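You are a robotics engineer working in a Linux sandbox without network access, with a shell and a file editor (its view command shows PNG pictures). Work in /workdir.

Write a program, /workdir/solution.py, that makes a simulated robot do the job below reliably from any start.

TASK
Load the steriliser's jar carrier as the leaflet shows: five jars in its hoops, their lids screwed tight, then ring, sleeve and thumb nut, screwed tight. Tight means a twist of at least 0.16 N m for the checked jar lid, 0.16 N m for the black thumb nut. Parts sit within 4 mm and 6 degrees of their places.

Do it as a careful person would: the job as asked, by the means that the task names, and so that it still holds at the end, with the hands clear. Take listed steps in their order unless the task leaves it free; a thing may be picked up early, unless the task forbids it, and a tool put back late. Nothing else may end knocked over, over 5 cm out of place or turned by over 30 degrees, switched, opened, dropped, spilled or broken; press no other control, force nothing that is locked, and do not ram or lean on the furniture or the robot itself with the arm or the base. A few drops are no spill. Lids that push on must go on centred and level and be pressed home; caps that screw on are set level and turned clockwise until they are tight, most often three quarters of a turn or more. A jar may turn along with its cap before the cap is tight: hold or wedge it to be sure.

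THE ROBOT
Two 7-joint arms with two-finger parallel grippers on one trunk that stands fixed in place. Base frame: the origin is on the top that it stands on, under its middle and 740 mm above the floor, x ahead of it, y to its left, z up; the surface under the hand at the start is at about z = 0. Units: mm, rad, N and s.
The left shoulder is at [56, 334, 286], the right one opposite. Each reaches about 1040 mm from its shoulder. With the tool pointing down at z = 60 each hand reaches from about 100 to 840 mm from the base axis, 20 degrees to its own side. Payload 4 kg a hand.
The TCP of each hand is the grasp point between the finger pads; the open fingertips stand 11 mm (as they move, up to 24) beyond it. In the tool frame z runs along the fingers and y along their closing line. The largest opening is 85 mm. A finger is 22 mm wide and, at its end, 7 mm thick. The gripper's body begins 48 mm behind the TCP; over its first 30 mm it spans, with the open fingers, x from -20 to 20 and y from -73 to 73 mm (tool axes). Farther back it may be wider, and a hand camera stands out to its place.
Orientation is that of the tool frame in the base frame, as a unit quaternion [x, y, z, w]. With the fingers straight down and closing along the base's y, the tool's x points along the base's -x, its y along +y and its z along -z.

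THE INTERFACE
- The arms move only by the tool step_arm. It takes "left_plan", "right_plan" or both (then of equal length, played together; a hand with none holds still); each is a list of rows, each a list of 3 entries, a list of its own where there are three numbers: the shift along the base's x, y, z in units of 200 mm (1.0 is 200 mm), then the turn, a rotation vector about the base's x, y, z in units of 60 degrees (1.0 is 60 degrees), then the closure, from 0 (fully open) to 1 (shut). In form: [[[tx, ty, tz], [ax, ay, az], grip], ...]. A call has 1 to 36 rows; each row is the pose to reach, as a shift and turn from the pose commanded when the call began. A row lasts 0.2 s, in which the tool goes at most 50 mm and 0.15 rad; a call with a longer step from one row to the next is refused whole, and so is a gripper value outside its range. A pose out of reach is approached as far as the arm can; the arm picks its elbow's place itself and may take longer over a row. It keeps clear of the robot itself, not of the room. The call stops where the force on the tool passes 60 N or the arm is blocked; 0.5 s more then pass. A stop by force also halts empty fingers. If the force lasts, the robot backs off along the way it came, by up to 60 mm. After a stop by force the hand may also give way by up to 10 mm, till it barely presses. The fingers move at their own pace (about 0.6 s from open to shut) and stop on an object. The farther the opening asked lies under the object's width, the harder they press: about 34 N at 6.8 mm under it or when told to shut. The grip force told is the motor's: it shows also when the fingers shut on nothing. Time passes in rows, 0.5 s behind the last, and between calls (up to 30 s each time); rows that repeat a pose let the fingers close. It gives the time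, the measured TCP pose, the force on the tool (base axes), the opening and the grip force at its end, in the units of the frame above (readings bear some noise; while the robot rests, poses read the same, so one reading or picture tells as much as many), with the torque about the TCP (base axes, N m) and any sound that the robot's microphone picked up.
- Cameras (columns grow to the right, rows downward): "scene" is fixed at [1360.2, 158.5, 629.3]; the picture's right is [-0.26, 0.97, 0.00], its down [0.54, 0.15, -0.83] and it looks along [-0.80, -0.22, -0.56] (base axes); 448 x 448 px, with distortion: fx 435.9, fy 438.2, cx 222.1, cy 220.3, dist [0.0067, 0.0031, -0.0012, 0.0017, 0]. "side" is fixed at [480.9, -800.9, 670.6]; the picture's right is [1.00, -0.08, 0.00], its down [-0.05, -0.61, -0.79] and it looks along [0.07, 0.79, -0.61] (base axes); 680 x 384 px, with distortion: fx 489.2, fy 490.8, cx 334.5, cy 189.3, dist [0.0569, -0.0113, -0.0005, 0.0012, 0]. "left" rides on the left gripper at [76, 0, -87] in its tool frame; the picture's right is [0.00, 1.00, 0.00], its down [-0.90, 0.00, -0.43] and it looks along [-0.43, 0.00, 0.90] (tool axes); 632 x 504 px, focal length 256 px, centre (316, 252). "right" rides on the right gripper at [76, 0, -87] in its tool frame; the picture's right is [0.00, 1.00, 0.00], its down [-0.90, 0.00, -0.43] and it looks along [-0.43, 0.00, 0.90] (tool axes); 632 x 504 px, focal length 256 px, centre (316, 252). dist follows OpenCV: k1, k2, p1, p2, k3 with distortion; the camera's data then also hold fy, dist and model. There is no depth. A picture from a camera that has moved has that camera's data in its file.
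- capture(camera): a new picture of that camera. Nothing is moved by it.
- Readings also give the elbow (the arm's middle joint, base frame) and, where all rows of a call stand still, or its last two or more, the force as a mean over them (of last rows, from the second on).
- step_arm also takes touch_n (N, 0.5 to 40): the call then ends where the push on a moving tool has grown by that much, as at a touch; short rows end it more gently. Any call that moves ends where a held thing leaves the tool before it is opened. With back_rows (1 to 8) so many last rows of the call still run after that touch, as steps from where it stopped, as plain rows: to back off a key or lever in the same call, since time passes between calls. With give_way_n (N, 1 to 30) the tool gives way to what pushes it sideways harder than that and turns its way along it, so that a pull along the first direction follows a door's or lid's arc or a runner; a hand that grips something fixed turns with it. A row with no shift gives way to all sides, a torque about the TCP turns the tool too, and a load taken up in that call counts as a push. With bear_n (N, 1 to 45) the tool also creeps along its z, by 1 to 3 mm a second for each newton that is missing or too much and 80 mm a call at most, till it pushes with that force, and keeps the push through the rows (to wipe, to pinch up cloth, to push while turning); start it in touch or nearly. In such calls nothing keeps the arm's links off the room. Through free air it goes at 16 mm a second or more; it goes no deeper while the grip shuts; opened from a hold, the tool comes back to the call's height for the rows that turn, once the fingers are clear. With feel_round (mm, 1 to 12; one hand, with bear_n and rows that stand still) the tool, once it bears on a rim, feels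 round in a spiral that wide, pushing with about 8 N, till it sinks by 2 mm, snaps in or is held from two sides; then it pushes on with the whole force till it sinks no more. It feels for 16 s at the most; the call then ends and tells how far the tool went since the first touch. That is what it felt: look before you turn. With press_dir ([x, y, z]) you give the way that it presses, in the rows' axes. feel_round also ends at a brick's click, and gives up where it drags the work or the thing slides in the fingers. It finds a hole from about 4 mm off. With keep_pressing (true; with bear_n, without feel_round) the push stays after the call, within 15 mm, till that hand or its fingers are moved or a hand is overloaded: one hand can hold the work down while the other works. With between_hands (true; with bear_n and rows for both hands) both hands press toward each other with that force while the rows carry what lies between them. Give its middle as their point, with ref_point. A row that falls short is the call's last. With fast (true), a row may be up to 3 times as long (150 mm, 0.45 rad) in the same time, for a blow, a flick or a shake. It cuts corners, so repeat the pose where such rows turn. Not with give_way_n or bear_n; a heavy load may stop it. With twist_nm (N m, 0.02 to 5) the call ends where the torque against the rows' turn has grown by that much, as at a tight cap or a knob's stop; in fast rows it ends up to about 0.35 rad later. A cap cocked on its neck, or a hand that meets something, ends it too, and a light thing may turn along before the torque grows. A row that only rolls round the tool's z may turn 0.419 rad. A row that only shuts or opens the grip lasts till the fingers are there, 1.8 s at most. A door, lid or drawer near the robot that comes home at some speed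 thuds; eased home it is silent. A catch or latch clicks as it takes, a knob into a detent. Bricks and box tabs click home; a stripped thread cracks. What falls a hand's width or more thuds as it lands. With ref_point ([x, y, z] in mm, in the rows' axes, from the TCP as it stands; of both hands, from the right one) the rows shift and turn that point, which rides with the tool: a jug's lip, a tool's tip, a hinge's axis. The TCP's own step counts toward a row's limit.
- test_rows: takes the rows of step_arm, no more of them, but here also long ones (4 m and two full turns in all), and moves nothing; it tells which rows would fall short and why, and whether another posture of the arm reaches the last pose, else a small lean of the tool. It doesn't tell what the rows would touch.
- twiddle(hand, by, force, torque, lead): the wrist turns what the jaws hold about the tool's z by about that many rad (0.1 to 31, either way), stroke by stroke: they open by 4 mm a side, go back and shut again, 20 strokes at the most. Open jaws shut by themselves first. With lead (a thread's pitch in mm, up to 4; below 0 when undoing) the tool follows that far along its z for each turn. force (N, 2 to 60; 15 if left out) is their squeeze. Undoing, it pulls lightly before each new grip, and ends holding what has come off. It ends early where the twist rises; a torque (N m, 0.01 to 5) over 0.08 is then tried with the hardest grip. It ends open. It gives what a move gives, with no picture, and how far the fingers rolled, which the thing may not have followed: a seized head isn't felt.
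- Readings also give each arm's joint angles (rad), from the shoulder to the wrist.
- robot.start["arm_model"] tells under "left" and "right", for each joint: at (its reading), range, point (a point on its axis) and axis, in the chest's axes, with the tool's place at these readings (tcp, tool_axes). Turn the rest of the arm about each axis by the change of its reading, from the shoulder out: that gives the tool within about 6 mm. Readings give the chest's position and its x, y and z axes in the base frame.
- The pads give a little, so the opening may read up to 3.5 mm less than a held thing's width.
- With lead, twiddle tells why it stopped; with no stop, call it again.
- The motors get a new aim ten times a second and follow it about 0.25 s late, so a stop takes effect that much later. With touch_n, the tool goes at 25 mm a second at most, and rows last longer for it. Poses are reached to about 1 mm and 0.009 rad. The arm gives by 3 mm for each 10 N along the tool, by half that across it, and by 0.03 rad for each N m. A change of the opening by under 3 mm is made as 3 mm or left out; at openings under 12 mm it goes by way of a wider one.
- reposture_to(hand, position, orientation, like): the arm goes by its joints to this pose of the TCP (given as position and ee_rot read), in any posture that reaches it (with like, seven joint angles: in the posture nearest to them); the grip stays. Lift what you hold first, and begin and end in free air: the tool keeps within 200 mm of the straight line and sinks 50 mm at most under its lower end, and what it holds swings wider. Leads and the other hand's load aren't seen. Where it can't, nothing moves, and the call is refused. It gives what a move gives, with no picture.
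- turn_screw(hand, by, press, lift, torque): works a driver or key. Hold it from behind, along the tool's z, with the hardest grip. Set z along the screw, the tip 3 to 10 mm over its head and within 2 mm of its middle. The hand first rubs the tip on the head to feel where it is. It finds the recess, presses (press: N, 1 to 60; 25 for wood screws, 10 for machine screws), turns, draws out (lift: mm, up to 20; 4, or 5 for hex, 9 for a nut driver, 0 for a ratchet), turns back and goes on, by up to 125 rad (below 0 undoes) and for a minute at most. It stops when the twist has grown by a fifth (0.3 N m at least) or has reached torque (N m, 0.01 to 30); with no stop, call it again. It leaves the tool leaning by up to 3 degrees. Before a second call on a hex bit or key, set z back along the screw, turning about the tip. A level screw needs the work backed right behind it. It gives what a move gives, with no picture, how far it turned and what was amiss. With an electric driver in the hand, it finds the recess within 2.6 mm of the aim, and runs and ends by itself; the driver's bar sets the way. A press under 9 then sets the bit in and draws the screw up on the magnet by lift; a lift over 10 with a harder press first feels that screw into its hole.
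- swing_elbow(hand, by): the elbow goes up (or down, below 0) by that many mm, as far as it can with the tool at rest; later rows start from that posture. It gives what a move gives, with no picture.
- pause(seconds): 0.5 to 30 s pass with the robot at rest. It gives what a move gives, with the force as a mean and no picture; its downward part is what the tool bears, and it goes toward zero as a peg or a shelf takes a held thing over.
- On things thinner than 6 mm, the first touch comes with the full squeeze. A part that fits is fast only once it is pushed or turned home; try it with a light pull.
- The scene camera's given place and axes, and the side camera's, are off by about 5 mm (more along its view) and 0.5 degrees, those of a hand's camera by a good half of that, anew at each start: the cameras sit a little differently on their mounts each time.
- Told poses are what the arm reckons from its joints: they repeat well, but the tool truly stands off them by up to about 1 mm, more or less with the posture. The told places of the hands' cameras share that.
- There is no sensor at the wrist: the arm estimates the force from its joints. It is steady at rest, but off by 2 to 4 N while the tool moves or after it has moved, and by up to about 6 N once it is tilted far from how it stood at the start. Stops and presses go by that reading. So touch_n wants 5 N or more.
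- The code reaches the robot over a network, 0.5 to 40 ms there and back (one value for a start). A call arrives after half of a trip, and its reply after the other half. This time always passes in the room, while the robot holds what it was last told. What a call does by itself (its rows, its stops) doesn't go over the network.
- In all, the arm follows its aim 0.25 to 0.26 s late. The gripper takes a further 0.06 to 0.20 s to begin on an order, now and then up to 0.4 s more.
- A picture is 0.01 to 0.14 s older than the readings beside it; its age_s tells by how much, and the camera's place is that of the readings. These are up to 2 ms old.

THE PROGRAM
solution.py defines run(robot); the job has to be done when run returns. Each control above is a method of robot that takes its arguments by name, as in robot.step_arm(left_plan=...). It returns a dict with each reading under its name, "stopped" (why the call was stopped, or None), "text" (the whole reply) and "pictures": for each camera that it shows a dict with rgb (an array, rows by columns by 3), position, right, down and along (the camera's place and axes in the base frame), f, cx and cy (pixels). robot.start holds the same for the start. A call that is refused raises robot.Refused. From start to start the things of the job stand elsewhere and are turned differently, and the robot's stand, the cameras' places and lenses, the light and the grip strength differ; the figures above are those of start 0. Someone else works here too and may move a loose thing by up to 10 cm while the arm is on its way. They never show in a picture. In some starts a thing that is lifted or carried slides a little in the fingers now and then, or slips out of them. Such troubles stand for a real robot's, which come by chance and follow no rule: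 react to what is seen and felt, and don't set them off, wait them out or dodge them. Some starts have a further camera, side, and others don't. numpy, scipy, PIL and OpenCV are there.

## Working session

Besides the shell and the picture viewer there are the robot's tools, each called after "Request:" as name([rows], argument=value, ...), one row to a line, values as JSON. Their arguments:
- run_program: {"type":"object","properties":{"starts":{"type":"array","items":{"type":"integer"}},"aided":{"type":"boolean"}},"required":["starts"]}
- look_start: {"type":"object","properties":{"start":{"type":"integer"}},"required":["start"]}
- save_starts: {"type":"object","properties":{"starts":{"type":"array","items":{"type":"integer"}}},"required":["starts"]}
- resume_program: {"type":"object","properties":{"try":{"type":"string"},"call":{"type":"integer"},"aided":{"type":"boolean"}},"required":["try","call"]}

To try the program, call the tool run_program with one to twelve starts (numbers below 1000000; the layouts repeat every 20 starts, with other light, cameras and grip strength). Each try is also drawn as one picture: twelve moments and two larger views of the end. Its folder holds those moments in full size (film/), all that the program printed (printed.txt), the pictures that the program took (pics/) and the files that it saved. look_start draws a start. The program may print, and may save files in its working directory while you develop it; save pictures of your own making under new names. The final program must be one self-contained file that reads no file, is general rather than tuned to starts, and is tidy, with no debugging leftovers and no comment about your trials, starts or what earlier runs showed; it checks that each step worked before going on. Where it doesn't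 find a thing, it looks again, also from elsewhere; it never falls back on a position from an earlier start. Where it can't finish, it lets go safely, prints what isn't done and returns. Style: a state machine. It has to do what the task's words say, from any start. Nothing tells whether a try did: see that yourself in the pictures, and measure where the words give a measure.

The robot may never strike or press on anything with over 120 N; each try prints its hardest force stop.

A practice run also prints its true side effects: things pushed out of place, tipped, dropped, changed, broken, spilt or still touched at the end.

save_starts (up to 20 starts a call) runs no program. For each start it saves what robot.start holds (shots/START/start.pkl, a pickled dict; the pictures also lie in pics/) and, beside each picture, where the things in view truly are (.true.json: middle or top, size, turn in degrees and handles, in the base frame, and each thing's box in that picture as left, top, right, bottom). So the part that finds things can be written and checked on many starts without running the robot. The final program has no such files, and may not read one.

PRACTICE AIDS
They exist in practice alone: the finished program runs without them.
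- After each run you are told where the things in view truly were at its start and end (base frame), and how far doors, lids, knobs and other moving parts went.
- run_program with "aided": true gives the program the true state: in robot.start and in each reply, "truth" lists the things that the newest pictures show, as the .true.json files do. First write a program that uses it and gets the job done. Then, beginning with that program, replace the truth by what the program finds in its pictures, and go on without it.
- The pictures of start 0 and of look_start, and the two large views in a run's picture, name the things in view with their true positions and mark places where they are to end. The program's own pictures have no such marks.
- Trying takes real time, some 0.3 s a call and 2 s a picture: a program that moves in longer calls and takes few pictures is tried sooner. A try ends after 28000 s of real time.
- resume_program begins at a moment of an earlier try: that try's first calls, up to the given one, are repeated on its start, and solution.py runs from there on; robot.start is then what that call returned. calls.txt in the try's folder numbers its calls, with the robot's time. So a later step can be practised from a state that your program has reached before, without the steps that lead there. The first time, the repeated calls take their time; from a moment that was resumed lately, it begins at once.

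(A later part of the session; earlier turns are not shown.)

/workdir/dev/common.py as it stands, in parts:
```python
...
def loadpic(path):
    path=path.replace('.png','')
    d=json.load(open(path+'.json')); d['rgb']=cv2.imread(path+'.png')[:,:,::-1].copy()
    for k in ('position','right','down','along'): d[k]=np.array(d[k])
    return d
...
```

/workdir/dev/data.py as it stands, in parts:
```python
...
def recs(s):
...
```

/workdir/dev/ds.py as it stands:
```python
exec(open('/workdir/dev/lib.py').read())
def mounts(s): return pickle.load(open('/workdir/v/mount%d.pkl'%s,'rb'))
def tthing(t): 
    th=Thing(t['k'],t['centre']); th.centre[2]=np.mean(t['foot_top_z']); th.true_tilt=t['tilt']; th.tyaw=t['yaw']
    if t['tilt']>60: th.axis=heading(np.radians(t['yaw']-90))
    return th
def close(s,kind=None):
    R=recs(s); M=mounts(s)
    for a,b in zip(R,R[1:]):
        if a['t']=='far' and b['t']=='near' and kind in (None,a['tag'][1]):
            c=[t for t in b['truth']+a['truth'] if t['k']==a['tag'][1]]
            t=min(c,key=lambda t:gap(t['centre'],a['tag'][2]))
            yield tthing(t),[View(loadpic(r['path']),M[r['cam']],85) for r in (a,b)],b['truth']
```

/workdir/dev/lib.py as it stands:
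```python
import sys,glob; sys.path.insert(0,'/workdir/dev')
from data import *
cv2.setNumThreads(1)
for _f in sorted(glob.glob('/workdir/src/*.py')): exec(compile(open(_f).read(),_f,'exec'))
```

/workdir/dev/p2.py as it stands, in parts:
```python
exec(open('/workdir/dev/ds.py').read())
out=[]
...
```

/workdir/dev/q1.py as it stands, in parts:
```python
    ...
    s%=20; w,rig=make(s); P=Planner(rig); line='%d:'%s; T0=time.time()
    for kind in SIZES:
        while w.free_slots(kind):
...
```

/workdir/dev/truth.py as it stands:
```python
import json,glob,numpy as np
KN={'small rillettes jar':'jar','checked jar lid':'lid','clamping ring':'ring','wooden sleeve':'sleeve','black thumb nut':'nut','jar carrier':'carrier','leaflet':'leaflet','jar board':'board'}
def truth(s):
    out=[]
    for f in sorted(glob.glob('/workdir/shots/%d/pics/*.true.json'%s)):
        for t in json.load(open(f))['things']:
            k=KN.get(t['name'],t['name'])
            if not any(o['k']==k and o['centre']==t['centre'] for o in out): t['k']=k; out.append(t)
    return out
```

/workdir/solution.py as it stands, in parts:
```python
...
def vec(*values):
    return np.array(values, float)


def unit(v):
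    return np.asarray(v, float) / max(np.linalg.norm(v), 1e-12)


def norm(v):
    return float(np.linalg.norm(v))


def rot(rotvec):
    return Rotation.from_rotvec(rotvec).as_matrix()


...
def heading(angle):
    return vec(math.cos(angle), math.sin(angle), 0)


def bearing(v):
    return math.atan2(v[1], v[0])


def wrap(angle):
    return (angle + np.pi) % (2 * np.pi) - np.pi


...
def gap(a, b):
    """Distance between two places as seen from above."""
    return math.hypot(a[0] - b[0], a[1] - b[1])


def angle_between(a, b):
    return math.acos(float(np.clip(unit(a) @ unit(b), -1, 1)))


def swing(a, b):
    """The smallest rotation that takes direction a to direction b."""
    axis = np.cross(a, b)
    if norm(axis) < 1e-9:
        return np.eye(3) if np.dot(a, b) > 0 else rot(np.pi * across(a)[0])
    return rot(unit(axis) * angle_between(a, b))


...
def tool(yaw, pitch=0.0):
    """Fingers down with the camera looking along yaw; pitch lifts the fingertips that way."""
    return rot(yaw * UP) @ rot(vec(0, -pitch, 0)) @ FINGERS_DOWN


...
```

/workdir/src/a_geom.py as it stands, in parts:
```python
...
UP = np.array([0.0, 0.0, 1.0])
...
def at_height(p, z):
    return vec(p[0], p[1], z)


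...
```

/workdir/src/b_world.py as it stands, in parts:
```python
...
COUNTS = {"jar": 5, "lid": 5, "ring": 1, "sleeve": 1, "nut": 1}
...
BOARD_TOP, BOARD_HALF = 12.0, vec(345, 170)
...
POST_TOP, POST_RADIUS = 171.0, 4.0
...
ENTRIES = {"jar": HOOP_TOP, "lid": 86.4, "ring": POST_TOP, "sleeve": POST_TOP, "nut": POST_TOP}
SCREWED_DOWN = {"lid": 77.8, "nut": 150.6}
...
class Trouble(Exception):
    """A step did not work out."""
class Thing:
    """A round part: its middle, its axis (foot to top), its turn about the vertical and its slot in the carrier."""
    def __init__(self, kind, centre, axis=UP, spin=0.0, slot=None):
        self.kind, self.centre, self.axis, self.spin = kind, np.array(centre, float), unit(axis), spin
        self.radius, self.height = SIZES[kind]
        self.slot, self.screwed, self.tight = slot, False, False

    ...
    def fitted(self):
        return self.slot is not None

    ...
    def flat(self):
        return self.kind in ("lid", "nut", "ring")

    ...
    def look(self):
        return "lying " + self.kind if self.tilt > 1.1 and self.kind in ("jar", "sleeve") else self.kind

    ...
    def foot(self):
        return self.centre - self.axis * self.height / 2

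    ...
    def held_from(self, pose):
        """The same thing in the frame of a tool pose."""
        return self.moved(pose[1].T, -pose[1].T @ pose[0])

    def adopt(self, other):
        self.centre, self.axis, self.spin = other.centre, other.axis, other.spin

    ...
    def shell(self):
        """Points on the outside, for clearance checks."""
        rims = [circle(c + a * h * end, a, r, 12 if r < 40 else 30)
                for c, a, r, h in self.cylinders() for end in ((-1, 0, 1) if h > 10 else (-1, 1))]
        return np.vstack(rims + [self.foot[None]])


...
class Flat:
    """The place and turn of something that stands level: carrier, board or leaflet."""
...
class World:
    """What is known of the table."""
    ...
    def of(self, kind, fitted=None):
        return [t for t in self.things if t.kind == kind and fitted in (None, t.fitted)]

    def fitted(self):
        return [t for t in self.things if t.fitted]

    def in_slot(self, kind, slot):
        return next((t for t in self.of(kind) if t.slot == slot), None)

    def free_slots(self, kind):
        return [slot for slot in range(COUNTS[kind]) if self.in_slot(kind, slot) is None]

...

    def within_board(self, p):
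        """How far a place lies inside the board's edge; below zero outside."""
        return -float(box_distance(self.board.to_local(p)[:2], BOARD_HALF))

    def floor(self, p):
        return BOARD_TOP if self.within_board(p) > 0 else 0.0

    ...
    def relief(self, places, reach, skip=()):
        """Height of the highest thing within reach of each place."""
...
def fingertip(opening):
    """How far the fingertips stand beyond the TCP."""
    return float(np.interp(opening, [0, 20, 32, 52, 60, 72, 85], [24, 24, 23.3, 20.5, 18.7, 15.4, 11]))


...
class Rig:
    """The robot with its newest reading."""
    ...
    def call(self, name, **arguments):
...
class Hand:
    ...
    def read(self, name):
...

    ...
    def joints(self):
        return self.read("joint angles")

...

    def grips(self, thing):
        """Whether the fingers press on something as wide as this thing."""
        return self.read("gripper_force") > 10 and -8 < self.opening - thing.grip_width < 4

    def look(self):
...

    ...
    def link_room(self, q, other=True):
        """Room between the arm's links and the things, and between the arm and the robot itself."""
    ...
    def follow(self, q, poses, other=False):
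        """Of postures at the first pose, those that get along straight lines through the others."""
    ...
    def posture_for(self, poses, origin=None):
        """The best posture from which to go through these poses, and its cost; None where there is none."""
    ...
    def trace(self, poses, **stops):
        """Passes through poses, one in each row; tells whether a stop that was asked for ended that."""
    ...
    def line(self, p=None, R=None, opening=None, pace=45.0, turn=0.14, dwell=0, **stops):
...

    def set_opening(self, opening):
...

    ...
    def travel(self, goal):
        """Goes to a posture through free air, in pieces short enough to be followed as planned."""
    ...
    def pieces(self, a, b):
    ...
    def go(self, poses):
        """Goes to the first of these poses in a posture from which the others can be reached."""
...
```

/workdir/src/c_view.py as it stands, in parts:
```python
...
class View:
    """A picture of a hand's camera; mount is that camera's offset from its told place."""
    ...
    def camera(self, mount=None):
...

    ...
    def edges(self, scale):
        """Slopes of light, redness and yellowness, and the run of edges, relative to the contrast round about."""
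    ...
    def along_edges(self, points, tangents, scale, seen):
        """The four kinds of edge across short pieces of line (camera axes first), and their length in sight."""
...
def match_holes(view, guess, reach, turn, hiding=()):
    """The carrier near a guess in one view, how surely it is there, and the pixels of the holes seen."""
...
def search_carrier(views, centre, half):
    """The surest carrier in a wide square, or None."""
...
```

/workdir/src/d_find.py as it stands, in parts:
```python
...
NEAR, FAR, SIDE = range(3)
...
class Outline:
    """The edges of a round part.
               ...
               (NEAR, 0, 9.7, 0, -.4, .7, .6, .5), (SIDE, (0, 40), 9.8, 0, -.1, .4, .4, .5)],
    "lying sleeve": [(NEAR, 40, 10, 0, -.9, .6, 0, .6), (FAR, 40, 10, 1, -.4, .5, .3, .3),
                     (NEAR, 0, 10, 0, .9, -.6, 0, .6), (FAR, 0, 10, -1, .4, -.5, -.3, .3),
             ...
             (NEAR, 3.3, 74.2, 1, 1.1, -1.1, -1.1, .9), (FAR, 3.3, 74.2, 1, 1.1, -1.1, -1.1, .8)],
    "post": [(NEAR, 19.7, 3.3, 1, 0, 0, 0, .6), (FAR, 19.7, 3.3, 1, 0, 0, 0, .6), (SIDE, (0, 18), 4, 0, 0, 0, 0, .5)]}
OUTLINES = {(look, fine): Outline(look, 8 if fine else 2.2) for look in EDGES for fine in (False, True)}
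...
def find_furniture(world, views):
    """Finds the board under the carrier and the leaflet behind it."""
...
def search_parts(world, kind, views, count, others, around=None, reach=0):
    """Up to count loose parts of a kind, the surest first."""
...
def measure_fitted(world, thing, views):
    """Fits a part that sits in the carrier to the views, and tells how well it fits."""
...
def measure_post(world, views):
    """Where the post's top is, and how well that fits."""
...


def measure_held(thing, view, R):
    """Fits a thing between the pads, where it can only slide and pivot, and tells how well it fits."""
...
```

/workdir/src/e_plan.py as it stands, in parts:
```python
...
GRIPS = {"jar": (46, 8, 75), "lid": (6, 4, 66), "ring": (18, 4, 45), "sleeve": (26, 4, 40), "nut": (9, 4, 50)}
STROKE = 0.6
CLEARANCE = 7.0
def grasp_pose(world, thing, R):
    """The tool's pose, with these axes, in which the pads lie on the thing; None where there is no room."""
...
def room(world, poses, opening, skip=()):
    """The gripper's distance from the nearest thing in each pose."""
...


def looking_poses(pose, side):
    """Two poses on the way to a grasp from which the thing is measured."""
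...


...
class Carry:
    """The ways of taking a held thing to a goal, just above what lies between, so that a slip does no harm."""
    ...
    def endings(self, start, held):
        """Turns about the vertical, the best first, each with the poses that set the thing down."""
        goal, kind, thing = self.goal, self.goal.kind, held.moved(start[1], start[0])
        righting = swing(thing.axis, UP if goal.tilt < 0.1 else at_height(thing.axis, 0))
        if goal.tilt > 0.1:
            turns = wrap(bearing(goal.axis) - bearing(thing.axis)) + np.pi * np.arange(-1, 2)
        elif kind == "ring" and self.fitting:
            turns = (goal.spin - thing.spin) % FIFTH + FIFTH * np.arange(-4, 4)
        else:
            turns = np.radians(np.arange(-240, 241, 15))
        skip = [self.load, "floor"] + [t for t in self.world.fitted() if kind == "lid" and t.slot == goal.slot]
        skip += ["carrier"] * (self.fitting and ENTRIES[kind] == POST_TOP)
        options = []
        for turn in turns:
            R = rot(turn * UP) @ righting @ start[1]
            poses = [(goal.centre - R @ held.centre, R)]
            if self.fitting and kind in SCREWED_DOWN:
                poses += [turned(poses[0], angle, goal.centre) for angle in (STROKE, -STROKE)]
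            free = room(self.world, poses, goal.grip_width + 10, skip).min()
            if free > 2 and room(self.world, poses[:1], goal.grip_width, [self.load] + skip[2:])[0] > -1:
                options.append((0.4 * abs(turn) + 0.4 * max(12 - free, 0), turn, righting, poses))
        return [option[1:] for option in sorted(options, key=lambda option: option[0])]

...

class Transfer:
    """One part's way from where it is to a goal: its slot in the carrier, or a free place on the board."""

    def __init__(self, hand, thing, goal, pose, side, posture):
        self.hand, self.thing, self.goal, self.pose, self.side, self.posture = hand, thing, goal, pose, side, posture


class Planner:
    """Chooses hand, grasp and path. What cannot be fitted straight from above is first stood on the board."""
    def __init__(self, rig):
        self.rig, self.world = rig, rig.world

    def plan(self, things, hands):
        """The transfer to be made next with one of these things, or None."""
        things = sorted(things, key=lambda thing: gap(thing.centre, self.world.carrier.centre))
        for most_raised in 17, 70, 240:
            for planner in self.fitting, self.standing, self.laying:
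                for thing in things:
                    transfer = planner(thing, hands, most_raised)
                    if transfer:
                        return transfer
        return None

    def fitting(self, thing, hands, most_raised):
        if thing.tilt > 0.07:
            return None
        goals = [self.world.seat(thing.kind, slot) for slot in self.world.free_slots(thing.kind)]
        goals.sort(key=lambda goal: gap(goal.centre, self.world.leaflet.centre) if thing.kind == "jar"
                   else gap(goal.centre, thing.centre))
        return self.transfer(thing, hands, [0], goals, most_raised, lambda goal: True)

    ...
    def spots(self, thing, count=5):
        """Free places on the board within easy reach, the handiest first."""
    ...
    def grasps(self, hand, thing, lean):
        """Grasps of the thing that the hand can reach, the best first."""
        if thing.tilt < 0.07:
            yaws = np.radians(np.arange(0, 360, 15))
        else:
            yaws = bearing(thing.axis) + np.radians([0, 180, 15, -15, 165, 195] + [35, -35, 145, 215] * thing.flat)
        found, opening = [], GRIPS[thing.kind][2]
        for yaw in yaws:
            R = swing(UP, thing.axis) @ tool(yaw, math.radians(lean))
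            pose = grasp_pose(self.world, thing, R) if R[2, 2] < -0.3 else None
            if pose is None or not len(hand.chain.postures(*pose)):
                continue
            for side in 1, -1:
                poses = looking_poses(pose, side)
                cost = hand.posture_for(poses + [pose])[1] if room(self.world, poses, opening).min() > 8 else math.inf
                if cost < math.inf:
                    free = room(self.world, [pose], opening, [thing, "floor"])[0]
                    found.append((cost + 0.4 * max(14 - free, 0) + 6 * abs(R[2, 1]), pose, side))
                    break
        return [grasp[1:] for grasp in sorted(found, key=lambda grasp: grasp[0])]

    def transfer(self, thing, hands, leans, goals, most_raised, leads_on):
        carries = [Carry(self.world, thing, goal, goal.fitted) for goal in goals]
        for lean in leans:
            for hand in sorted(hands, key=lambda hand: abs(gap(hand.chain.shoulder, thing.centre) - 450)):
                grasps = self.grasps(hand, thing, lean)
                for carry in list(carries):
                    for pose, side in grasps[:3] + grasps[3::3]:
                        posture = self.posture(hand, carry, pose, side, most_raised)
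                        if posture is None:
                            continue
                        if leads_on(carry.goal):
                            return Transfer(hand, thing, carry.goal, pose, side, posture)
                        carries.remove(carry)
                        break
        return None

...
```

```bash
cd /workdir && cat > dev/v3.py <<'EOF'
exec(open('/workdir/dev/ds.py').read())
D=[]
for s in range(20,40,2):
    M=mounts(s)
    for r in [r for r in recs(s) if r['t']=='calib'][:4]:
        v=View(loadpic(r['path']),M[r['cam']],85); t=[t for t in r['truth'] if t['k']=='carrier'][0]
        c=match_holes(v,Flat(*t['centre'][:2],np.radians(t['yaw']+90)),4,0.05)[0]; v.edges(FINE); v.rgb=v.rgb[:2]; D.append((v,c))
def sc(e):
    EDGES['x post']=[e]; o=Outline('x post',8); a=np.zeros(4); n=0
    for v,c in D:
        f,l=v.along_edges(*o.pieces(v,at_height(c.centre,161)[None],UP[None]),FINE,v.clear); a+=(np.array(f)*l).sum((1,2)); n+=l.sum()
    return a/n
for arc in (NEAR,FAR):
    best=sorted(((sc((arc,z,r,1,1,0,0,0))[3],z,r) for z in np.arange(17.5,22,0.5) for r in np.arange(2.6,4.5,0.2)),reverse=True)[:4]; print(arc,np.array(best).round(2).tolist(),sc((arc,*best[0][1:],1,1,0,0,0)))
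for r in np.arange(3.2,4.9,0.2): print(round(r,1),sc((SIDE,(0,18),r,0,1,0,0,0)),sc((SIDE,(-40,0),r,0,1,0,0,0)))
EOF
python3 dev/v3.py
```

```text
0 [[0.41, 20.0, 3.0], [0.4, 20.0, 2.8], [0.4, 20.5, 3.2], [0.4, 20.5, 3.0]] [ 0.57 -0.42 -0.43  0.41]
1 [[0.62, 20.5, 3.0], [0.62, 21.0, 2.8], [0.61, 20.5, 3.2], [0.6, 21.0, 3.0]] [ 0.6  -0.84 -0.85  0.62]
3.2 [-0.02 -0.24 -0.22  0.33] [-0.61  0.11  0.16  0.48]
3.4 [-0.09 -0.23 -0.21  0.37] [-0.66  0.14  0.19  0.52]
3.6 [-0.13 -0.22 -0.21  0.4 ] [-0.69  0.16  0.21  0.52]
3.8 [-0.14 -0.22 -0.21  0.4 ] [-0.67  0.16  0.2   0.47]
4.0 [-0.13 -0.23 -0.22  0.37] [-0.62  0.15  0.18  0.4 ]
4.2 [-0.11 -0.24 -0.24  0.34] [-0.56  0.13  0.16  0.31]
4.4 [-0.07 -0.25 -0.26  0.29] [-0.48  0.1   0.13  0.23]
4.6 [-0.02 -0.26 -0.28  0.23] [-0.39  0.07  0.1   0.16]
4.8 [ 0.02 -0.26 -0.28  0.17] [-0.31  0.05  0.06  0.11]
```

```bash
cd /workdir && grep -E "twid|TRUTH" runs/020_start2/log.txt | tail -12 | cut -c1-420; cat runs/020_start2/printed.txt | cut -c1-700 | head -20
```

```text
  432    #3 twid l t789 [496.5, -46.1, 184.6] yaw -45 tilt 0.7 Fz 0.9 Tz 0.06 w 47.2 0.1 {'by': 20, 'lead': 1.5, 'torque': 0.25, 'force': 15} fingers rolled: 14.661 strokes: 6
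  433 TRUTH [('umb nut', [497.0, -46.0, 162.0], 30.0, 0, [153.0, 170.0]), ('carrier', [497.0, -46.0, 92.0], 91.0, 0, [12.0, 171.0]), ('ng ring', [497.0, -45.0, 99.0], 83.0, 0, [88.0, 110.0])]
  587    #5 twid l t856 [496.9, -44.8, 183.1] yaw 52 tilt 1.1 Fz 1.5 Tz 0.01 w 47.2 0.1 {'by': 20, 'lead': 1.5, 'torque': 0.25, 'force': 15} fingers rolled: 11.449 strokes: 6 stopped: the twist at the wrist rose to the torque asked for
  588 TRUTH [('umb nut', [497.0, -46.0, 160.0], 66.0, 0, [151.0, 168.0]), ('carrier', [497.0, -46.0, 92.0], 91.0, 0, [12.0, 171.0]), ('ng ring', [497.0, -45.0, 99.0], 83.0, 0, [88.0, 110.0])]
  612    #7 twid l t868 [496.8, -45.0, 183.1] yaw 49 tilt 1.1 Fz 3.0 Tz 0.08 w 47.2 0.0 {'by': 20, 'lead': 1.5, 'torque': 0.25, 'force': 15} fingers rolled: 0.035 strokes: 2 stopped: the twist at the wrist rose to the torque asked for
  613 TRUTH [('umb nut', [497.0, -46.0, 160.0], 64.0, 0, [151.0, 168.0]), ('carrier', [497.0, -46.0, 92.0], 91.0, 0, [12.0, 171.0]), ('ng ring', [497.0, -45.0, 99.0], 83.0, 0, [88.0, 110.0])]
  640    #9 twid l t879 [496.8, -45.5, 183.2] yaw 47 tilt 0.8 Fz 1.4 Tz 0.05 w 47.2 0.0 {'by': 20, 'lead': 1.5, 'torque': 0.25, 'force': 15} fingers rolled: 0.017 strokes: 2 stopped: the twist at the wrist rose to the torque asked for
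  640 TRUTH [('umb nut', [497.0, -46.0, 160.0], 63.0, 0, [151.0, 168.0]), ('carrier', [497.0, -46.0, 92.0], 91.0, 0, [12.0, 171.0]), ('ng ring', [497.0, -45.0, 99.0], 83.0, 0, [88.0, 110.0])]
  653 TRUTH [('umb nut', [497.0, -46.0, 160.0], 64.0, 0, [151.0, 168.0]), ('carrier', [497.0, -46.0, 92.0], 91.0, 0, [12.0, 171.0]), ('ng ring', [497.0, -45.0, 99.0], 83.0, 0, [88.0, 110.0])]
  666 TRUTH [('umb nut', [497.0, -46.0, 160.0], 63.0, 0, [151.0, 168.0]), ('carrier', [497.0, -46.0, 92.0], 91.0, 0, [12.0, 171.0]), ('ng ring', [497.0, -45.0, 99.0], 83.0, 0, [88.0, 110.0])]
  680 TRUTH [('umb nut', [497.0, -46.0, 160.0], 64.0, 0, [151.0, 168.0]), ('carrier', [497.0, -46.0, 92.0], 91.0, 0, [12.0, 171.0]), ('ng ring', [497.0, -45.0, 99.0], 83.0, 0, [88.0, 110.0])]
  682 TRUTH [('umb nut', [497.0, -46.0, 160.0], 64.0, 0, [151.0, 168.0]), ('carrier', [497.0, -46.0, 92.0], 91.0, 0, [12.0, 171.0]), ('ng ring', [497.0, -45.0, 99.0], 83.0, 0, [88.0, 110.0])]
per_force: 0.1
left_joint angles: [0.372, 0.852, -0.754, 1.162, 0.571, 1.333, 2.841]
left_elbow: [355.0, 223.1, 567.0]
right_position: [300.0, -519.9, 400.0]
right_ee_rot: [-0.298, 0.954, -0.001, 0.001]
right_wrist_force: [1.0, 0.5, 1.3]
right_mean force: [0.99, 0.53, 1.26]
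right_torque: [-0.17, 0.25, 0.06]
right_gripper_width: 36.8
right_gripper_force: 0.1
right_joint angles: [-0.579, -0.024, 0.093, 1.585, 0.002, 1.578, -1.864]
right_elbow: [48.9, -328.9, 705.9]
chest position: [-0.1, 0.1, 285.8]
chest axes: [[1.0, 0.0, 0.0], [0.0, 1.0, 0.0], [0.0, 0.0, 1.0]]
fingers rolled: 14.661
strokes: 6 None ['stopped', 'text', 'time', 'chest position', 'chest axes', 'fingers rolled', 'strokes', 'truth', 'pictures']
 the twist at the wrist rose to the torque asked for ['stopped', 'text', 'time', 'chest position', 'chest axes', 'fingers rolled', 'strokes', 'truth', 'pictures']
 the twist at the wrist rose to the torque asked for ['stopped', 'text', 'time', 'chest position', 'chest axes', 'fingers rolled', 'strokes', 'truth', 'pictures']
 the twist at the wrist rose to the torque asked for ['stopped', 'text', 'time', 'chest position', 'chest axes', 'fingers rolled', 'strokes', 'truth', 'pictures']
```

```bash
cd /workdir && python3 - <<'EOF'
p='src/d_find.py'; s=open(p).read()
s=s.replace('''    "post": [(NEAR, 19.7, 3.3, 1, 0, 0, 0, .6), (FAR, 19.7, 3.3, 1, 0, 0, 0, .6), (SIDE, (0, 18), 4, 0, 0, 0, 0, .5)]}''','''    "post": [(NEAR, 20.2, 3, 1, .3, -.2, -.2, .4), (FAR, 20.4, 3, 1, .3, -.5, -.5, .6),
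             (SIDE, (0, 18), 3.7, 0, 0, 0, 0, .5)]}''')
open(p,'w').write(s)
p='src/e_plan.py'; s=open(p).read()
s=s.replace('for angle in (STROKE, -STROKE)]','for angle in (-STROKE / 2, -STROKE)]').replace('STROKE = 0.6','STROKE = 1.2')
s=s.replace('''        goals.sort(key=lambda goal: gap(goal.centre, self.world.leaflet.centre) if thing.kind == "jar"
                   else gap(goal.centre, thing.centre))
''','''        first = self.world.leaflet.centre if thing.kind == "jar" else nearest_first(hands, thing)[0].chain.shoulder
        goals.sort(key=lambda goal: gap(goal.centre, first))
''')
s=s.replace('for hand in sorted(hands, key=lambda hand: abs(gap(hand.chain.shoulder, thing.centre) - 450)):','for hand in nearest_first(hands, thing):')
s=s.replace('''class Transfer:''','''def nearest_first(hands, thing):
    return sorted(hands, key=lambda hand: gap(hand.chain.shoulder, thing.centre))


class Transfer:''')
s=s.replace('''        self.rig, self.world = rig, rig.world

    def plan(''','''        self.rig, self.world = rig, rig.world
        self.random, self.variety = np.random.default_rng(0), 0.0

    def plan(''')
s=s.replace('''                    found.append((cost + 0.4''','''                    cost += self.variety * self.random.random()
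                    found.append((cost + 0.4''')
s=s.replace('''                    transfer = planner(thing, hands, most_raised)
                    if transfer:
                        return transfer
''','''                    transfer = planner(thing, hands, most_raised)
                    if not transfer and thing.look == "lying sleeve":
                        thing.axis = -thing.axis
                        transfer = planner(thing, hands, most_raised)
                    if transfer:
                        return transfer
''')
open(p,'w').write(s)
EOF
cat > src/f_job.py <<'EOF'


# ---------------------------------------------------------------- the job, as a state machine

# Places over the table from which each hand's camera looks round: x, y, and its heading and pitch in degrees.
LOOKOUTS = {"right": [(430, -330, 180, 8), (590, -260, 40, 10), (470, -90, 100, 0)],
            "left": [(430, 260, 170, 8), (620, 260, -40, 12), (560, 90, -90, 0)]}
LOOKOUT_HEIGHT, INSPECTION_HEIGHT = 320.0, 215.0
SQUEEZE = 8.0
LID_PRESS, LID_TWIST, LID_PRESS_OPENING = 37.0, 0.19, 32.0
NUT_TWIST = 0.25
MOST_TROUBLES, MOST_SEARCHES, MOST_TRANSFERS = 30, 4, 70


class Job:
    """Each state is a method that does one step, checks it and returns the next state."""

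    def __init__(self, robot):
        self.world = World()
        self.rig = Rig(robot, self.world)
        self.planner = Planner(self.rig)
        self.hand = self.rig.hands[1]
        self.inspector = self.transfer = self.thing = self.doubt = None
        self.calibrated = self.second_look = False
        self.troubles = self.searches = self.transfers = self.rounds = 0
        self.random = np.random.default_rng(0)

    def run(self):
        state = self.start
        while state is not None:
            try:
                state = state()
            except Trouble as trouble:
                print("%s: %s" % (state.__name__, trouble))
                self.troubles += 1
                self.planner.variety = min(self.troubles, 4)
                state = self.recover if self.troubles < MOST_TROUBLES else self.leave

    # ------------------------------------------------------------ moves that several states share

    def park(self, hand):
        way = 1 if hand.side == "left" else -1
        place = vec(300, way * 520, 400)
        if norm(hand.pose[0] - place) > 10:
            hand.go([(place, tool(-way * 0.6))])

    def use(self, hand):
        self.park(hand.other)
        self.hand = hand

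    def views_of(self, place, height):
        """Two pictures of a place from above, taken side by side."""
        hand, options = self.hand, []
        out = np.cross(at_height(place, 0) - at_height(hand.chain.shoulder, 0), UP)
        for pitch in 0, 0.3, -0.4, 0.6, 0.85:
            for yaw in np.radians(np.arange(0, 360, 20)):
                R = rot(unit(out) * pitch) @ tool(yaw)
                middle = at_height(place, 0) + R[:, 2] * height / R[2, 2] - 25 * R[:, 0]
                poses = sorted(((middle + side * R[:, 1], R) for side in (-42, 42)),
                               key=lambda pose: norm(pose[0] - hand.pose[0]))
                if room(self.world, poses, hand.opening).min() > 12:
                    options.append((hand.posture_for(poses)[1] + self.planner.variety * self.random.random(), poses))
            cost, poses = min(options, key=lambda option: option[0], default=(math.inf, None))
            if cost < math.inf:
                hand.go(poses)
                first = hand.look()
                hand.line(*poses[1])
                return [first, hand.look()]
        raise Trouble("the %s hand cannot get a view of (%.0f, %.0f)" % (hand.side, *place[:2]))

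    def hover_over(self, thing, opening, low, sweep):
        """Brings the empty hand above a fitted part, from where it can go down to low and turn by sweep."""
        hand, top = self.hand, thing.top[2] + fingertip(opening) + 12
        skip = [t for t in self.world.fitted() if t.slot == thing.slot and gap(t.centre, thing.centre) < 10]
        skip += ["carrier"] * (ENTRIES[thing.kind] == POST_TOP)
        options = []
        for hand in hand, hand.other:
            for yaw in np.radians(np.arange(0, 360, 10)):
                poses = [(at_height(thing.centre, z), tool(yaw + turn))
                         for z, turn in ((top, 0), (low, 0), (low, sweep / 2), (low, sweep))]
                free = room(self.world, poses, opening, skip).min()
                if free > 2:
                    options.append((hand.posture_for(poses)[1] + 0.4 * max(12 - free, 0), poses))
            cost, poses = min(options, key=lambda option: option[0], default=(math.inf, None))
            if cost < math.inf:
                self.use(hand)
                hand.set_opening(opening)
                hand.go(poses)
                return
        raise Trouble("no hand can reach the fitted %s" % thing.kind)

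    def take_hold(self, thing, sweep):
        """Grips a fitted part from above so that it can be turned by sweep."""
        low = thing.foot[2] + GRIPS[thing.kind][0] - GRIPS[thing.kind][1] + fingertip(thing.grip_width)
        self.hover_over(thing, thing.grip_width + 12, low, sweep)
        self.descend((at_height(thing.centre, low), self.hand.aim[1]))
        self.grip(thing)

    def descend(self, pose):
        """Brings the open fingers round a thing."""
        if self.hand.line(*pose, pace=8, touch_n=10) and norm(self.hand.pose[0] - pose[0]) > 3:
            raise Trouble("the fingers met something on their way down")

    def grip(self, thing):
        self.hand.line(opening=thing.grip_width - SQUEEZE, dwell=1, twist_nm=2)
        if not self.hand.grips(thing):
            raise Trouble("the fingers did not close on the %s" % thing.kind)

    def let_go(self, height):
        """Opens the fingers and draws them back along themselves until their tips are above a height."""
        hand = self.hand
        if hand.read("gripper_force") > 5:
            hand.line(opening=hand.opening + 13, dwell=1, twist_nm=2)
        hand.load = None
        p, R = hand.aim
        back = max((height - p[2]) / max(-R[2, 2], 0.3) + fingertip(hand.opening) + 12, 0)
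        if hand.line(p - back * R[:, 2], pace=30, twist_nm=2):
            hand.line(p - back * R[:, 2], pace=30, twist_nm=2)

    # ------------------------------------------------------------ finding things

    def start(self):
        for hand in self.rig.hands:
            hand.line(at_height(hand.pose[0], max(hand.pose[0][2], LOOKOUT_HEIGHT)))
        return self.survey

    def survey(self):
        """Looks over the whole table with both hands' cameras and finds everything anew."""
        world, views = self.world, []
        if self.doubt is not None:
            views += self.views_of(self.doubt, INSPECTION_HEIGHT + 25)
        for hand in self.hand, self.hand.other:
            self.use(hand)
            for x, y, yaw, pitch in LOOKOUTS[hand.side]:
                shift = self.random.uniform(-1, 1, 3) * min(self.searches + self.troubles, 2)
                pose = (vec(x + 30 * shift[0], y + 30 * shift[1], LOOKOUT_HEIGHT),
                        tool(math.radians(yaw + 15 * shift[2]), math.radians(pitch)))
                if hand.posture_for([pose])[0] is not None:
                    hand.go([pose])
                    views.append(hand.look())
        locate_carrier(world, views)
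        if not self.calibrated:
            self.calibrate(views)
        find_parts(world, views)
        self.inspector = self.doubt = None
        self.searches += 1
        return self.choose

    def calibrate(self, views):
        """Corrects both cameras' mounts on the carrier's plate, and finds the board and the leaflet."""
        world = self.world
        own = {hand: [view for view in views if view.mount is hand.mount] for hand in self.rig.hands}
        find_furniture(world, views)
        for hand in self.hand, self.hand.other:
            self.use(hand)
            out = bearing(world.carrier.centre - hand.chain.shoulder)
            for turn, back in (60, 20), (180, -10), (300, 50):
                yaw = out + math.radians(turn)
                pose = at_height(world.carrier.centre - back * heading(yaw), INSPECTION_HEIGHT), tool(yaw)
                if room(world, [pose], hand.opening)[0] > 12 and hand.posture_for([pose])[0] is not None:
                    hand.go([pose])
                    own[hand].append(hand.look())
            track_carrier(world, own[hand][-2:])
            world.carrier = calibrate(own[hand], world.carrier)
        find_furniture(world, views)
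        self.calibrated = True

    def inspect(self):
        """Measures the carrier and all that is in it with the working hand's camera."""
        self.inspector = None
        views = self.views_of(self.world.carrier.centre, INSPECTION_HEIGHT)
        track_carrier(self.world, views)
        read_carrier(self.world, views)
        self.inspector = self.hand
        return self.choose

    # ------------------------------------------------------------ what comes next

    def choose(self):
        world = self.world
        for thing in world.fitted():
            self.thing, self.rounds = thing, 0
            if thing.kind in SCREWED_DOWN and not thing.tight:
                return (self.screw_lid if thing.kind == "lid" else self.screw_nut) if self.inspector else self.inspect
            if thing.kind == "ring" and abs(world.ring_turn(thing)) > 0.045 and not world.of("sleeve", True):
                return self.turn_ring if self.inspector else self.inspect
        kind = next((kind for kind in COUNTS if world.free_slots(kind)), None)
        if kind is None:
            return self.leave if self.inspector else self.inspect
        if len(world.things) < sum(COUNTS.values()) and self.searches < 2:
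            return self.survey
        self.transfer = self.planner.plan(world.of(kind, False), self.rig.hands)
        if self.transfer is None:
            return self.survey if self.searches < MOST_SEARCHES else self.leave
        self.use(self.transfer.hand)
        if self.transfer.goal.fitted and self.inspector is not self.hand:
            return self.inspect
        self.transfers += 1
        return self.fetch if self.transfers < MOST_TRANSFERS else self.leave

    # ------------------------------------------------------------ taking, carrying and setting down

    def fetch(self):
        """Looks at the part from close by, and takes it."""
        world, hand, transfer = self.world, self.hand, self.transfer
        thing = self.thing = transfer.thing
        others, views = [t for t in world.things if t is not thing], []
        hand.set_opening(GRIPS[thing.kind][2])
        hand.travel(transfer.posture)
        for pose in looking_poses(transfer.pose, transfer.side):
            if views:
                hand.line(*pose)
            views.append(hand.look())
            found = search_parts(world, thing.kind, views, 1, others, thing.centre, 14)
            if not found:
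                world.things.remove(thing)
                raise Trouble("the %s is no longer where it was" % thing.kind)
        found = found[0]
        if found.look == "lying sleeve" and found.axis @ thing.axis < 0:
            found.axis = -found.axis
        changed = norm(found.centre - thing.centre) > 6 or angle_between(found.axis, thing.axis) > 0.08
        R = swing(thing.axis, found.axis) @ transfer.pose[1]
        thing.adopt(found)
        pose = grasp_pose(world, thing, R)
        if pose is None or changed and not self.second_look:
            self.second_look = True
            return self.choose
        self.second_look = False
        hand.line(pose[0] - 26 * R[:, 2], R)
        self.descend(pose)
        self.grip(thing)
        hand.take(thing)
        return self.carry

    def carry(self):
        self.carry_to(self.transfer.goal)
        return self.insert if self.transfer.goal.fitted else self.set_down

    def carry_to(self, goal):
        hand = self.hand
        carry = Carry(self.world, hand.load, goal, goal.fitted)
        for most_raised in 17, 70, 240:
            for path, ending in carry.options(hand, hand.aim, hand.held, most_raised, 12):
                if len(hand.follow(hand.joints[None], [hand.aim] + path[1::2] + ending)[0]):
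                    hand.trace(path)
                    return
        raise Trouble("there is no way to carry the %s" % goal.kind)

    def check_load(self):
        """Measures how the part lies in the fingers now."""
        hand = self.hand
        carried, value = measure_held(hand.carried, hand.look(), hand.pose[1])
        if value < 0.3 or not hand.grips(carried):
            raise Trouble("the %s is not seen in the fingers" % carried.kind)
        hand.held = carried.held_from(hand.pose)
        return carried

    def set_down(self):
        """Lowers the part until the table or the board bears it, and lets go."""
        hand, thing = self.hand, self.hand.load
        drop = hand.carried.shell()[:, 2].min() - self.world.floor(hand.carried.centre)
        hand.line(hand.aim[0] - UP * (drop + 8), pace=4, touch_n=6)
        thing.adopt(hand.carried)
        if thing.look == thing.kind:
            thing.adopt(Thing(thing.kind, at_height(thing.centre, self.world.floor(thing.centre) + thing.height / 2),
                              UP, thing.spin))
        self.let_go(thing.shell()[:, 2].max() + 15)
        return self.choose

    def insert(self):
        """Sets the part in its hoop, on its jar or on the post."""
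        hand, thing, goal = self.hand, self.hand.load, self.transfer.goal
        carried = self.check_load()
        if carried.tilt > 0.12:
            raise Trouble("the %s has tilted in the fingers" % thing.kind)
        R = swing(carried.axis, UP) @ hand.pose[1]
        if thing.kind == "ring":
            R = rot(-self.world.ring_turn(carried) * UP) @ R
        p = goal.centre - R @ hand.held.centre
        hand.line(p + UP * (ENTRIES[thing.kind] + 5 - goal.foot[2]), R)
        for feeling in False, True:
            if feeling:
                hand.line(dwell=2, bear_n=8, feel_round=5)
            hand.line(at_height(hand.aim[0], p[2] - 5), pace=5, touch_n=6)
            if hand.pose[0][2] < p[2] + 4.5:
                break
        else:
            raise Trouble("the %s does not go down in its place" % thing.kind)
        thing.adopt(goal)
        thing.slot, hand.load, self.rounds, self.searches = goal.slot, None, 0, 1
        if thing.kind in SCREWED_DOWN:
            return self.screw_lid if thing.kind == "lid" else self.screw_nut
        self.let_go(POST_TOP + 8 if thing.kind != "jar" else thing.top[2] + 15)
        return self.inspect

    # ------------------------------------------------------------ screwing

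    def screw_lid(self):
        """Turns the lid down in strokes, with a light push, until the jar turns along."""
        hand, lid = self.hand, self.thing
        if not hand.grips(lid):
            self.take_hold(lid, -STROKE)
            hand = self.hand
        yaw, z = bearing(-hand.aim[1][:, 0]), hand.pose[0][2]
        lowest = SCREWED_DOWN["lid"] + 2 + fingertip(lid.grip_width)
        for stroke in range(4):
            if stroke:
                hand.line(R=tool(yaw), turn=0.4)
                self.grip(lid)
            hand.line(at_height(lid.centre, z - 3), twist_nm=2)
            z = max(z - 0.9, lowest)
            hand.line(at_height(lid.centre, z - 3), tool(yaw - STROKE), twist_nm=0.6)
            hand.line(opening=lid.grip_width + 8, dwell=1, twist_nm=2)
            hand.line(at_height(lid.centre, z), twist_nm=2)
        hand.line(at_height(lid.centre, lid.top[2] + fingertip(LID_PRESS_OPENING) + 5), tool(yaw - STROKE / 2 + 0.2))
        return self.tighten_lid

    def tighten_lid(self):
        """Presses the jar onto the plate with the fingertips on its lid, so that it cannot turn, and twists."""
        hand, lid = self.hand, self.thing
        start = hand.aim
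        inwards = -(UP + 0.2 * unit(at_height(lid.centre - hand.chain.shoulder, 0)))
        down = SCREWED_DOWN["lid"] + lid.height + fingertip(LID_PRESS_OPENING)
        for _ in range(3):
            hand.line(*start, opening=LID_PRESS_OPENING, dwell=1)
            idle = hand.push
            if not hand.line(at_height(lid.centre, down - 7), pace=3, touch_n=6):
                raise Trouble("the fingertips do not find the lid")
            touch, first = hand.pose[0][2], hand.push
            hand.line(at_height(lid.centre, touch) + 14 * inwards, pace=5, twist_nm=2)
            give = np.clip(14 / (hand.push - first + 2), 0.4, 0.7)
            hand.line(hand.aim[0] + (LID_PRESS + idle - hand.push) * give * inwards, pace=5, twist_nm=2)
            hand.line(R=rot(-0.35 * UP) @ start[1], turn=0.1, twist_nm=0.9)
            twist = hand.twist
            hand.line(opening=LID_PRESS_OPENING - 5, dwell=1, twist_nm=2)
            twist -= hand.twist
            while hand.line(start[0], pace=12, twist_nm=2) and hand.pose[0][2] < start[0][2] - 2:
                pass
            if twist > LID_TWIST and touch < down + 2.5:
                lid.tight = True
                lid.centre[2] = SCREWED_DOWN["lid"] + lid.height / 2
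                return self.inspect
        self.rounds += 1
        if self.rounds > 2:
            raise Trouble("a lid does not get tight")
        return self.screw_lid

    def turn_ring(self):
        """Turns the ring on the post until its spokes point at the lids."""
        ring = self.thing
        turn = -self.world.ring_turn(ring)
        self.take_hold(ring, turn)
        self.hand.line(R=rot(turn * UP) @ self.hand.aim[1], turn=0.05, twist_nm=1)
        self.let_go(POST_TOP + 8)
        self.transfers += 1
        return self.inspect if self.transfers < MOST_TRANSFERS else self.leave

    def screw_nut(self):
        """Runs the nut down the post until the twist rises, and tries that once more."""
        nut = self.thing
        if not self.hand.grips(nut):
            self.take_hold(nut, -STROKE)
        hand, stops = self.hand, 0
        for _ in range(8):
            reply = self.rig.call("twiddle", hand=hand.side, by=20, lead=1.5, torque=NUT_TWIST, force=15)
            hand.aim, hand.asked = hand.pose, hand.opening
            stops = stops + 1 if "torque asked for" in (reply["stopped"] or "") else 0
            if stops == 2:
                break
        else:
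            raise Trouble("the nut does not get tight")
        nut.tight = True
        nut.centre[2] = SCREWED_DOWN["nut"] + nut.height / 2
        self.let_go(POST_TOP + 8)
        return self.inspect

    # ------------------------------------------------------------ when something went wrong, and at the end

    def recover(self):
        """Puts down what the hand still holds, draws back, and has everything looked at again."""
        hand = self.hand
        hand.aim = hand.pose
        self.doubt = None if self.world.board is None else hand.pose[0] + 20 * hand.pose[1][:, 2]
        if hand.load is not None and hand.grips(hand.load):
            self.put_down()
        elif hand.load is not None:
            self.world.things.remove(hand.load)
        self.let_go(100 if self.world.carrier is None or gap(hand.pose[0], self.world.post) > 30 else POST_TOP + 8)
        self.searches = min(self.searches, 1)
        return self.survey

    def put_down(self):
        """Sets the held part down right here, or beside the carrier if it is above that."""
        hand, world = self.hand, self.world
        thing = hand.load
        thing.adopt(hand.carried)
        if world.relief(thing.centre, thing.radius + 3, [thing]) > BOARD_TOP:
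            for spot in self.planner.spots(thing):
                try:
                    self.carry_to(Thing(thing.kind, spot + UP * thing.height / 2))
                    break
                except Trouble:
                    if not hand.grips(thing):
                        raise
        self.set_down()
        self.doubt = thing.centre

    def leave(self):
        """Takes both hands clear, and tells what is not done."""
        try:
            if self.hand.load is not None and self.hand.grips(self.hand.load):
                self.put_down()
            self.let_go(100)
            for hand in self.hand, self.hand.other:
                self.park(hand)
        except Trouble as trouble:
            print("leave: %s" % trouble)
        left = ["%d %s not fitted" % (len(self.world.free_slots(kind)), kind)
                for kind in COUNTS if self.world.free_slots(kind)]
        left += ["%s not tight" % t.kind for t in self.world.fitted() if t.kind in SCREWED_DOWN and not t.tight]
        print("Not done: " + ", ".join(left) if left else "The carrier is loaded.")
        return None


def run(robot):
    Job(robot).run()
EOF
cat >> src/d_find.py <<'EOF'


# ---------------------------------------------------------------- keeping the picture of the table up to date

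def locate_carrier(world, views):
    """Finds the carrier anywhere on the table."""
    if world.fitted():
        return
    carrier = search_carrier(views, vec(480, -30, 0), 320)
    if carrier is None:
        raise Trouble("the carrier is not found")
    world.carrier, world.post = carrier, carrier.centre


def track_carrier(world, views):
    """Measures the carrier where it is believed to be."""
    if not world.of("ring", True):
        matches = [match_holes(view, world.carrier, 6, 0.06, world.fitted())[:2] for view in views]
        sureness = vec(*(max(sureness - 5, 0) for _, sureness in matches))
        if not sureness.any():
            raise Trouble("the carrier is no longer where it was")
        world.carrier = Flat(*np.average([(*flat.centre[:2], flat.yaw) for flat, _ in matches], 0, sureness))
        world.post = world.carrier.centre
    if not world.free_slots("lid") and world.free_slots("nut"):
        measure_post(world, views)


def read_carrier(world, views):
    """Measures the parts in the carrier."""
    for thing in world.fitted():
        found, value = measure_fitted(world, thing, views)
        if value > 0.3 and not world.covered(thing):
            thing.adopt(found)


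def find_parts(world, views):
    """Finds the parts that are not yet in the carrier."""
    known = world.fitted()
    for kind in "ring", "jar", "lid", "nut", "sleeve":
        if world.free_slots(kind):
            known += search_parts(world, kind, views, len(world.free_slots(kind)), known)
    world.things = known
EOF
python3 - <<'EOF'
p='/workdir/src/b_world.py'; s=open(p).read()
s=s.replace('''    def within_board(self, p):''','''    def covered(self, thing):
        """Whether a fitted part lies under a later one."""
        later = list(COUNTS)[list(COUNTS).index(thing.kind) + 1:]
        return bool(later) and self.in_slot(later[0], thing.slot if thing.kind == "jar" else 0) is not None

    def ring_turn(self, ring):
        """How far the ring's spokes are turned from the hoops."""
        return wrap(5 * (ring.spin - self.carrier.yaw)) / 5

    def within_board(self, p):''',1)
s=s.replace('''    def grips(self, thing):''','''    def take(self, thing):
        """Notes that the fingers have closed on a thing, which centres it between them."""
        self.load, self.held = thing, thing.held_from(self.pose)
        spin = self.carried.spin
        self.held.centre[1], self.held.axis = 0, unit(self.held.axis * (1, 0, 1))
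        self.held = Thing(thing.kind, self.carried.centre, self.carried.axis, spin).held_from(self.pose)

    def grips(self, thing):''',1)
s=s.replace("self.slot, self.screwed, self.tight = slot, False, False","self.slot, self.tight = slot, False")
open(p,'w').write(s)
EOF
cat > dev/log.py <<'EOF'

import time as _time, os as _os, json as _json, pickle as _pickle, traceback as _tb
np.set_printoptions(precision=2,suppress=True,linewidth=250)
_T0=_time.time(); _TRUTH=[]; _REC=[]; _JOB=[]
KN={'small rillettes jar':'jar','checked jar lid':'lid','clamping ring':'ring','wooden sleeve':'sleeve','black thumb nut':'nut','jar carrier':'carrier','leaflet':'leaflet','jar board':'board'}
def LOG(*a):
    with open('log.txt','a') as f: print('%5.0f'%(_time.time()-_T0),*a,file=f)
def _f(v): return '['+' '.join('%.1f'%x for x in v)+']'
def _th(t): return dict(kind=t.kind,centre=t.centre.tolist(),axis=t.axis.tolist(),spin=t.spin,slot=t.slot,tight=t.tight)
def _state():
    j=_JOB[0]; w=j.world; fl=lambda f:None if f is None else (*f.centre[:2].tolist(),f.yaw)
    return dict(things=[_th(t) for t in w.things],carrier=fl(w.carrier),board=fl(w.board),leaflet=fl(w.leaflet),mounts={h.side:h.mount.tolist() for h in j.rig.hands},hand=j.hand.side,
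        load=None if j.hand.load not in w.things else w.things.index(j.hand.load),carried=None if j.hand.load is None else _th(j.hand.carried),state=getattr(j,'_now',''))
_call=Rig.call
def _logged(self,name,**kw):
    try: r=_call(self,name,**kw)
    except Trouble as e:
        LOG('   REFUSED',name,e); raise
    n=getattr(self.robot,'_n',0)
    h=kw.get('hand') or ('left' if 'left_plan' in kw else 'right' if 'right_plan' in kw else None)
    if h:
        R=Rotation.from_quat(r[h+'_ee_rot']).as_matrix(); H=self.hands[h=='right']
        ex=[l.split('; the commanded')[0][:120] for l in r['text'].split('\n') if not l.startswith(('left_','right_','time','chest')) and 'allow' not in l]
        lr=H.link_room(H.joints[None],False)[0]
        LOG('   #%d'%n,name[:4],h[0],'t%.0f'%r['time'],_f(r[h+'_position']),'yaw %.0f tilt %.1f'%(np.degrees(bearing(-R[:,0])),np.degrees(angle_between(R[:,2],-UP))),'Fz',r[h+'_wrist_force'][2],'Tz',r[h+'_torque'][2],'w',r[h+'_gripper_width'],r[h+'_gripper_force'],
            ' '.join('%s=%s'%(k,v) for k,v in kw.items() if k not in ('hand','position','like','orientation','left_plan','right_plan')),'LINKROOM %.0f'%lr if lr<3 else '',*ex)
    else:
        _TRUTH[:]=[dict(t,k=KN[t['name']]) for t in r.get('truth',[]) if t['name'] in KN]; H=self.hands[kw['camera']=='right']
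        _REC.append(dict(_state(),n=n,cam=kw['camera'],truth=list(_TRUTH),opening=H.opening,R=H.pose[1].tolist())); _json.dump(_REC,open('rec.json','w'))
        LOG('   #%d'%n,'capture',len(_REC)-1)
    return r
Rig.call=_logged
def _err(t,kind=None):
    c=[o for o in _TRUTH if o['k']==(kind or t.kind)]
    if not c: return ''
    o=min(c,key=lambda o:norm(vec(*o['centre'])-t.centre)); e=t.centre-vec(*o['centre'][:2],np.mean(o['foot_top_z']))
    return 'err%s tilt%d'%(_f(e),o['tilt'])+(' spin%.1f'%((np.degrees(t.spin)-o['yaw']-90+36)%72-36) if kind or t.kind=='ring' else '')
def _wrap(name,show):
    f=globals()[name]
    def g(*a,**k):
        r=f(*a,**k)
        try: s=show(r,*a)
        except Exception as e: s='logerr %r'%e
        if s: LOG(' ',name,s)
        return r
    globals()[name]=g
_wrap('search_parts',lambda r,w,kind,*a:' | '.join('%s v%.2f %s'%(t,t.value,_err(t) if len(a)>3 else '') for t in r) or 'no '+kind)
_wrap('measure_held',lambda r,t,*a:'%s v%.2f d%s %s'%(r[0],r[1],_f(r[0].centre-t.centre),_err(r[0])))
_wrap('measure_fitted',lambda r,w,t,*a:'%s%s z%.1f v%.2f d%s %s'%(t.kind,t.slot,r[0].foot[2],r[1],_f(r[0].centre-t.centre),_err(r[0])))
_wrap('measure_post',lambda r,w,*a:'v%.2f d%s'%(r[1],_f(r[0]-w.carrier.centre)))
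_wrap('match_holes',lambda r,v,g,reach,*a:reach==6 and 's%.1f d%s %.1f %s'%(r[1],_f((r[0].centre-g.centre)[:2]),np.degrees(r[0].yaw-g.yaw),_err(Thing('post',at_height(r[0].centre,91.5),UP,r[0].yaw),'carrier')))
def _state_wrap(name):
    f=getattr(Job,name)
    def g(self):
        self._now=name; x=''
        if name=='fetch': t=self.transfer; x='%s %s -> %s slot %s lean %.0f'%(t.hand.side,t.thing,t.goal,t.goal.slot,np.degrees(angle_between(t.pose[1][:,2],-t.thing.axis)))
        LOG('STATE',name,x)
        if name=='choose': _pickle.dump(_state(),open('state_%d.pkl'%getattr(self.rig.robot,'_n',0),'wb'))
        try: return f(self)
        except Trouble as e: LOG('TROUBLE',name,e); raise
    g.__name__=name; setattr(Job,name,g)
for _n in 'survey inspect choose fetch carry set_down insert screw_lid tighten_lid turn_ring screw_nut recover leave'.split(): _state_wrap(_n)
def run(robot):
    j=Job(robot); _JOB.append(j)
    if 'RESUME' in globals(): RESUME(j)
    try: j.run()
    except Exception: LOG('CRASH',_tb.format_exc()); raise
    finally: LOG('END troubles',j.troubles)
EOF
cat > dev/mk.sh <<'EOF'
#!/bin/bash
cd /workdir; cat src/*.py dev/log.py $@ > solution.py; python3 -m pyflakes solution.py 2>/dev/null | head; python3 -c "import ast;ast.parse(open('/workdir/solution.py').read())"; wc -l solution.py
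EOF
chmod +x dev/mk.sh; dev/mk.sh; sed -i 's/for kind in SIZES:/for kind in COUNTS:/' dev/q1.py
```

```text
2009 solution.py
```

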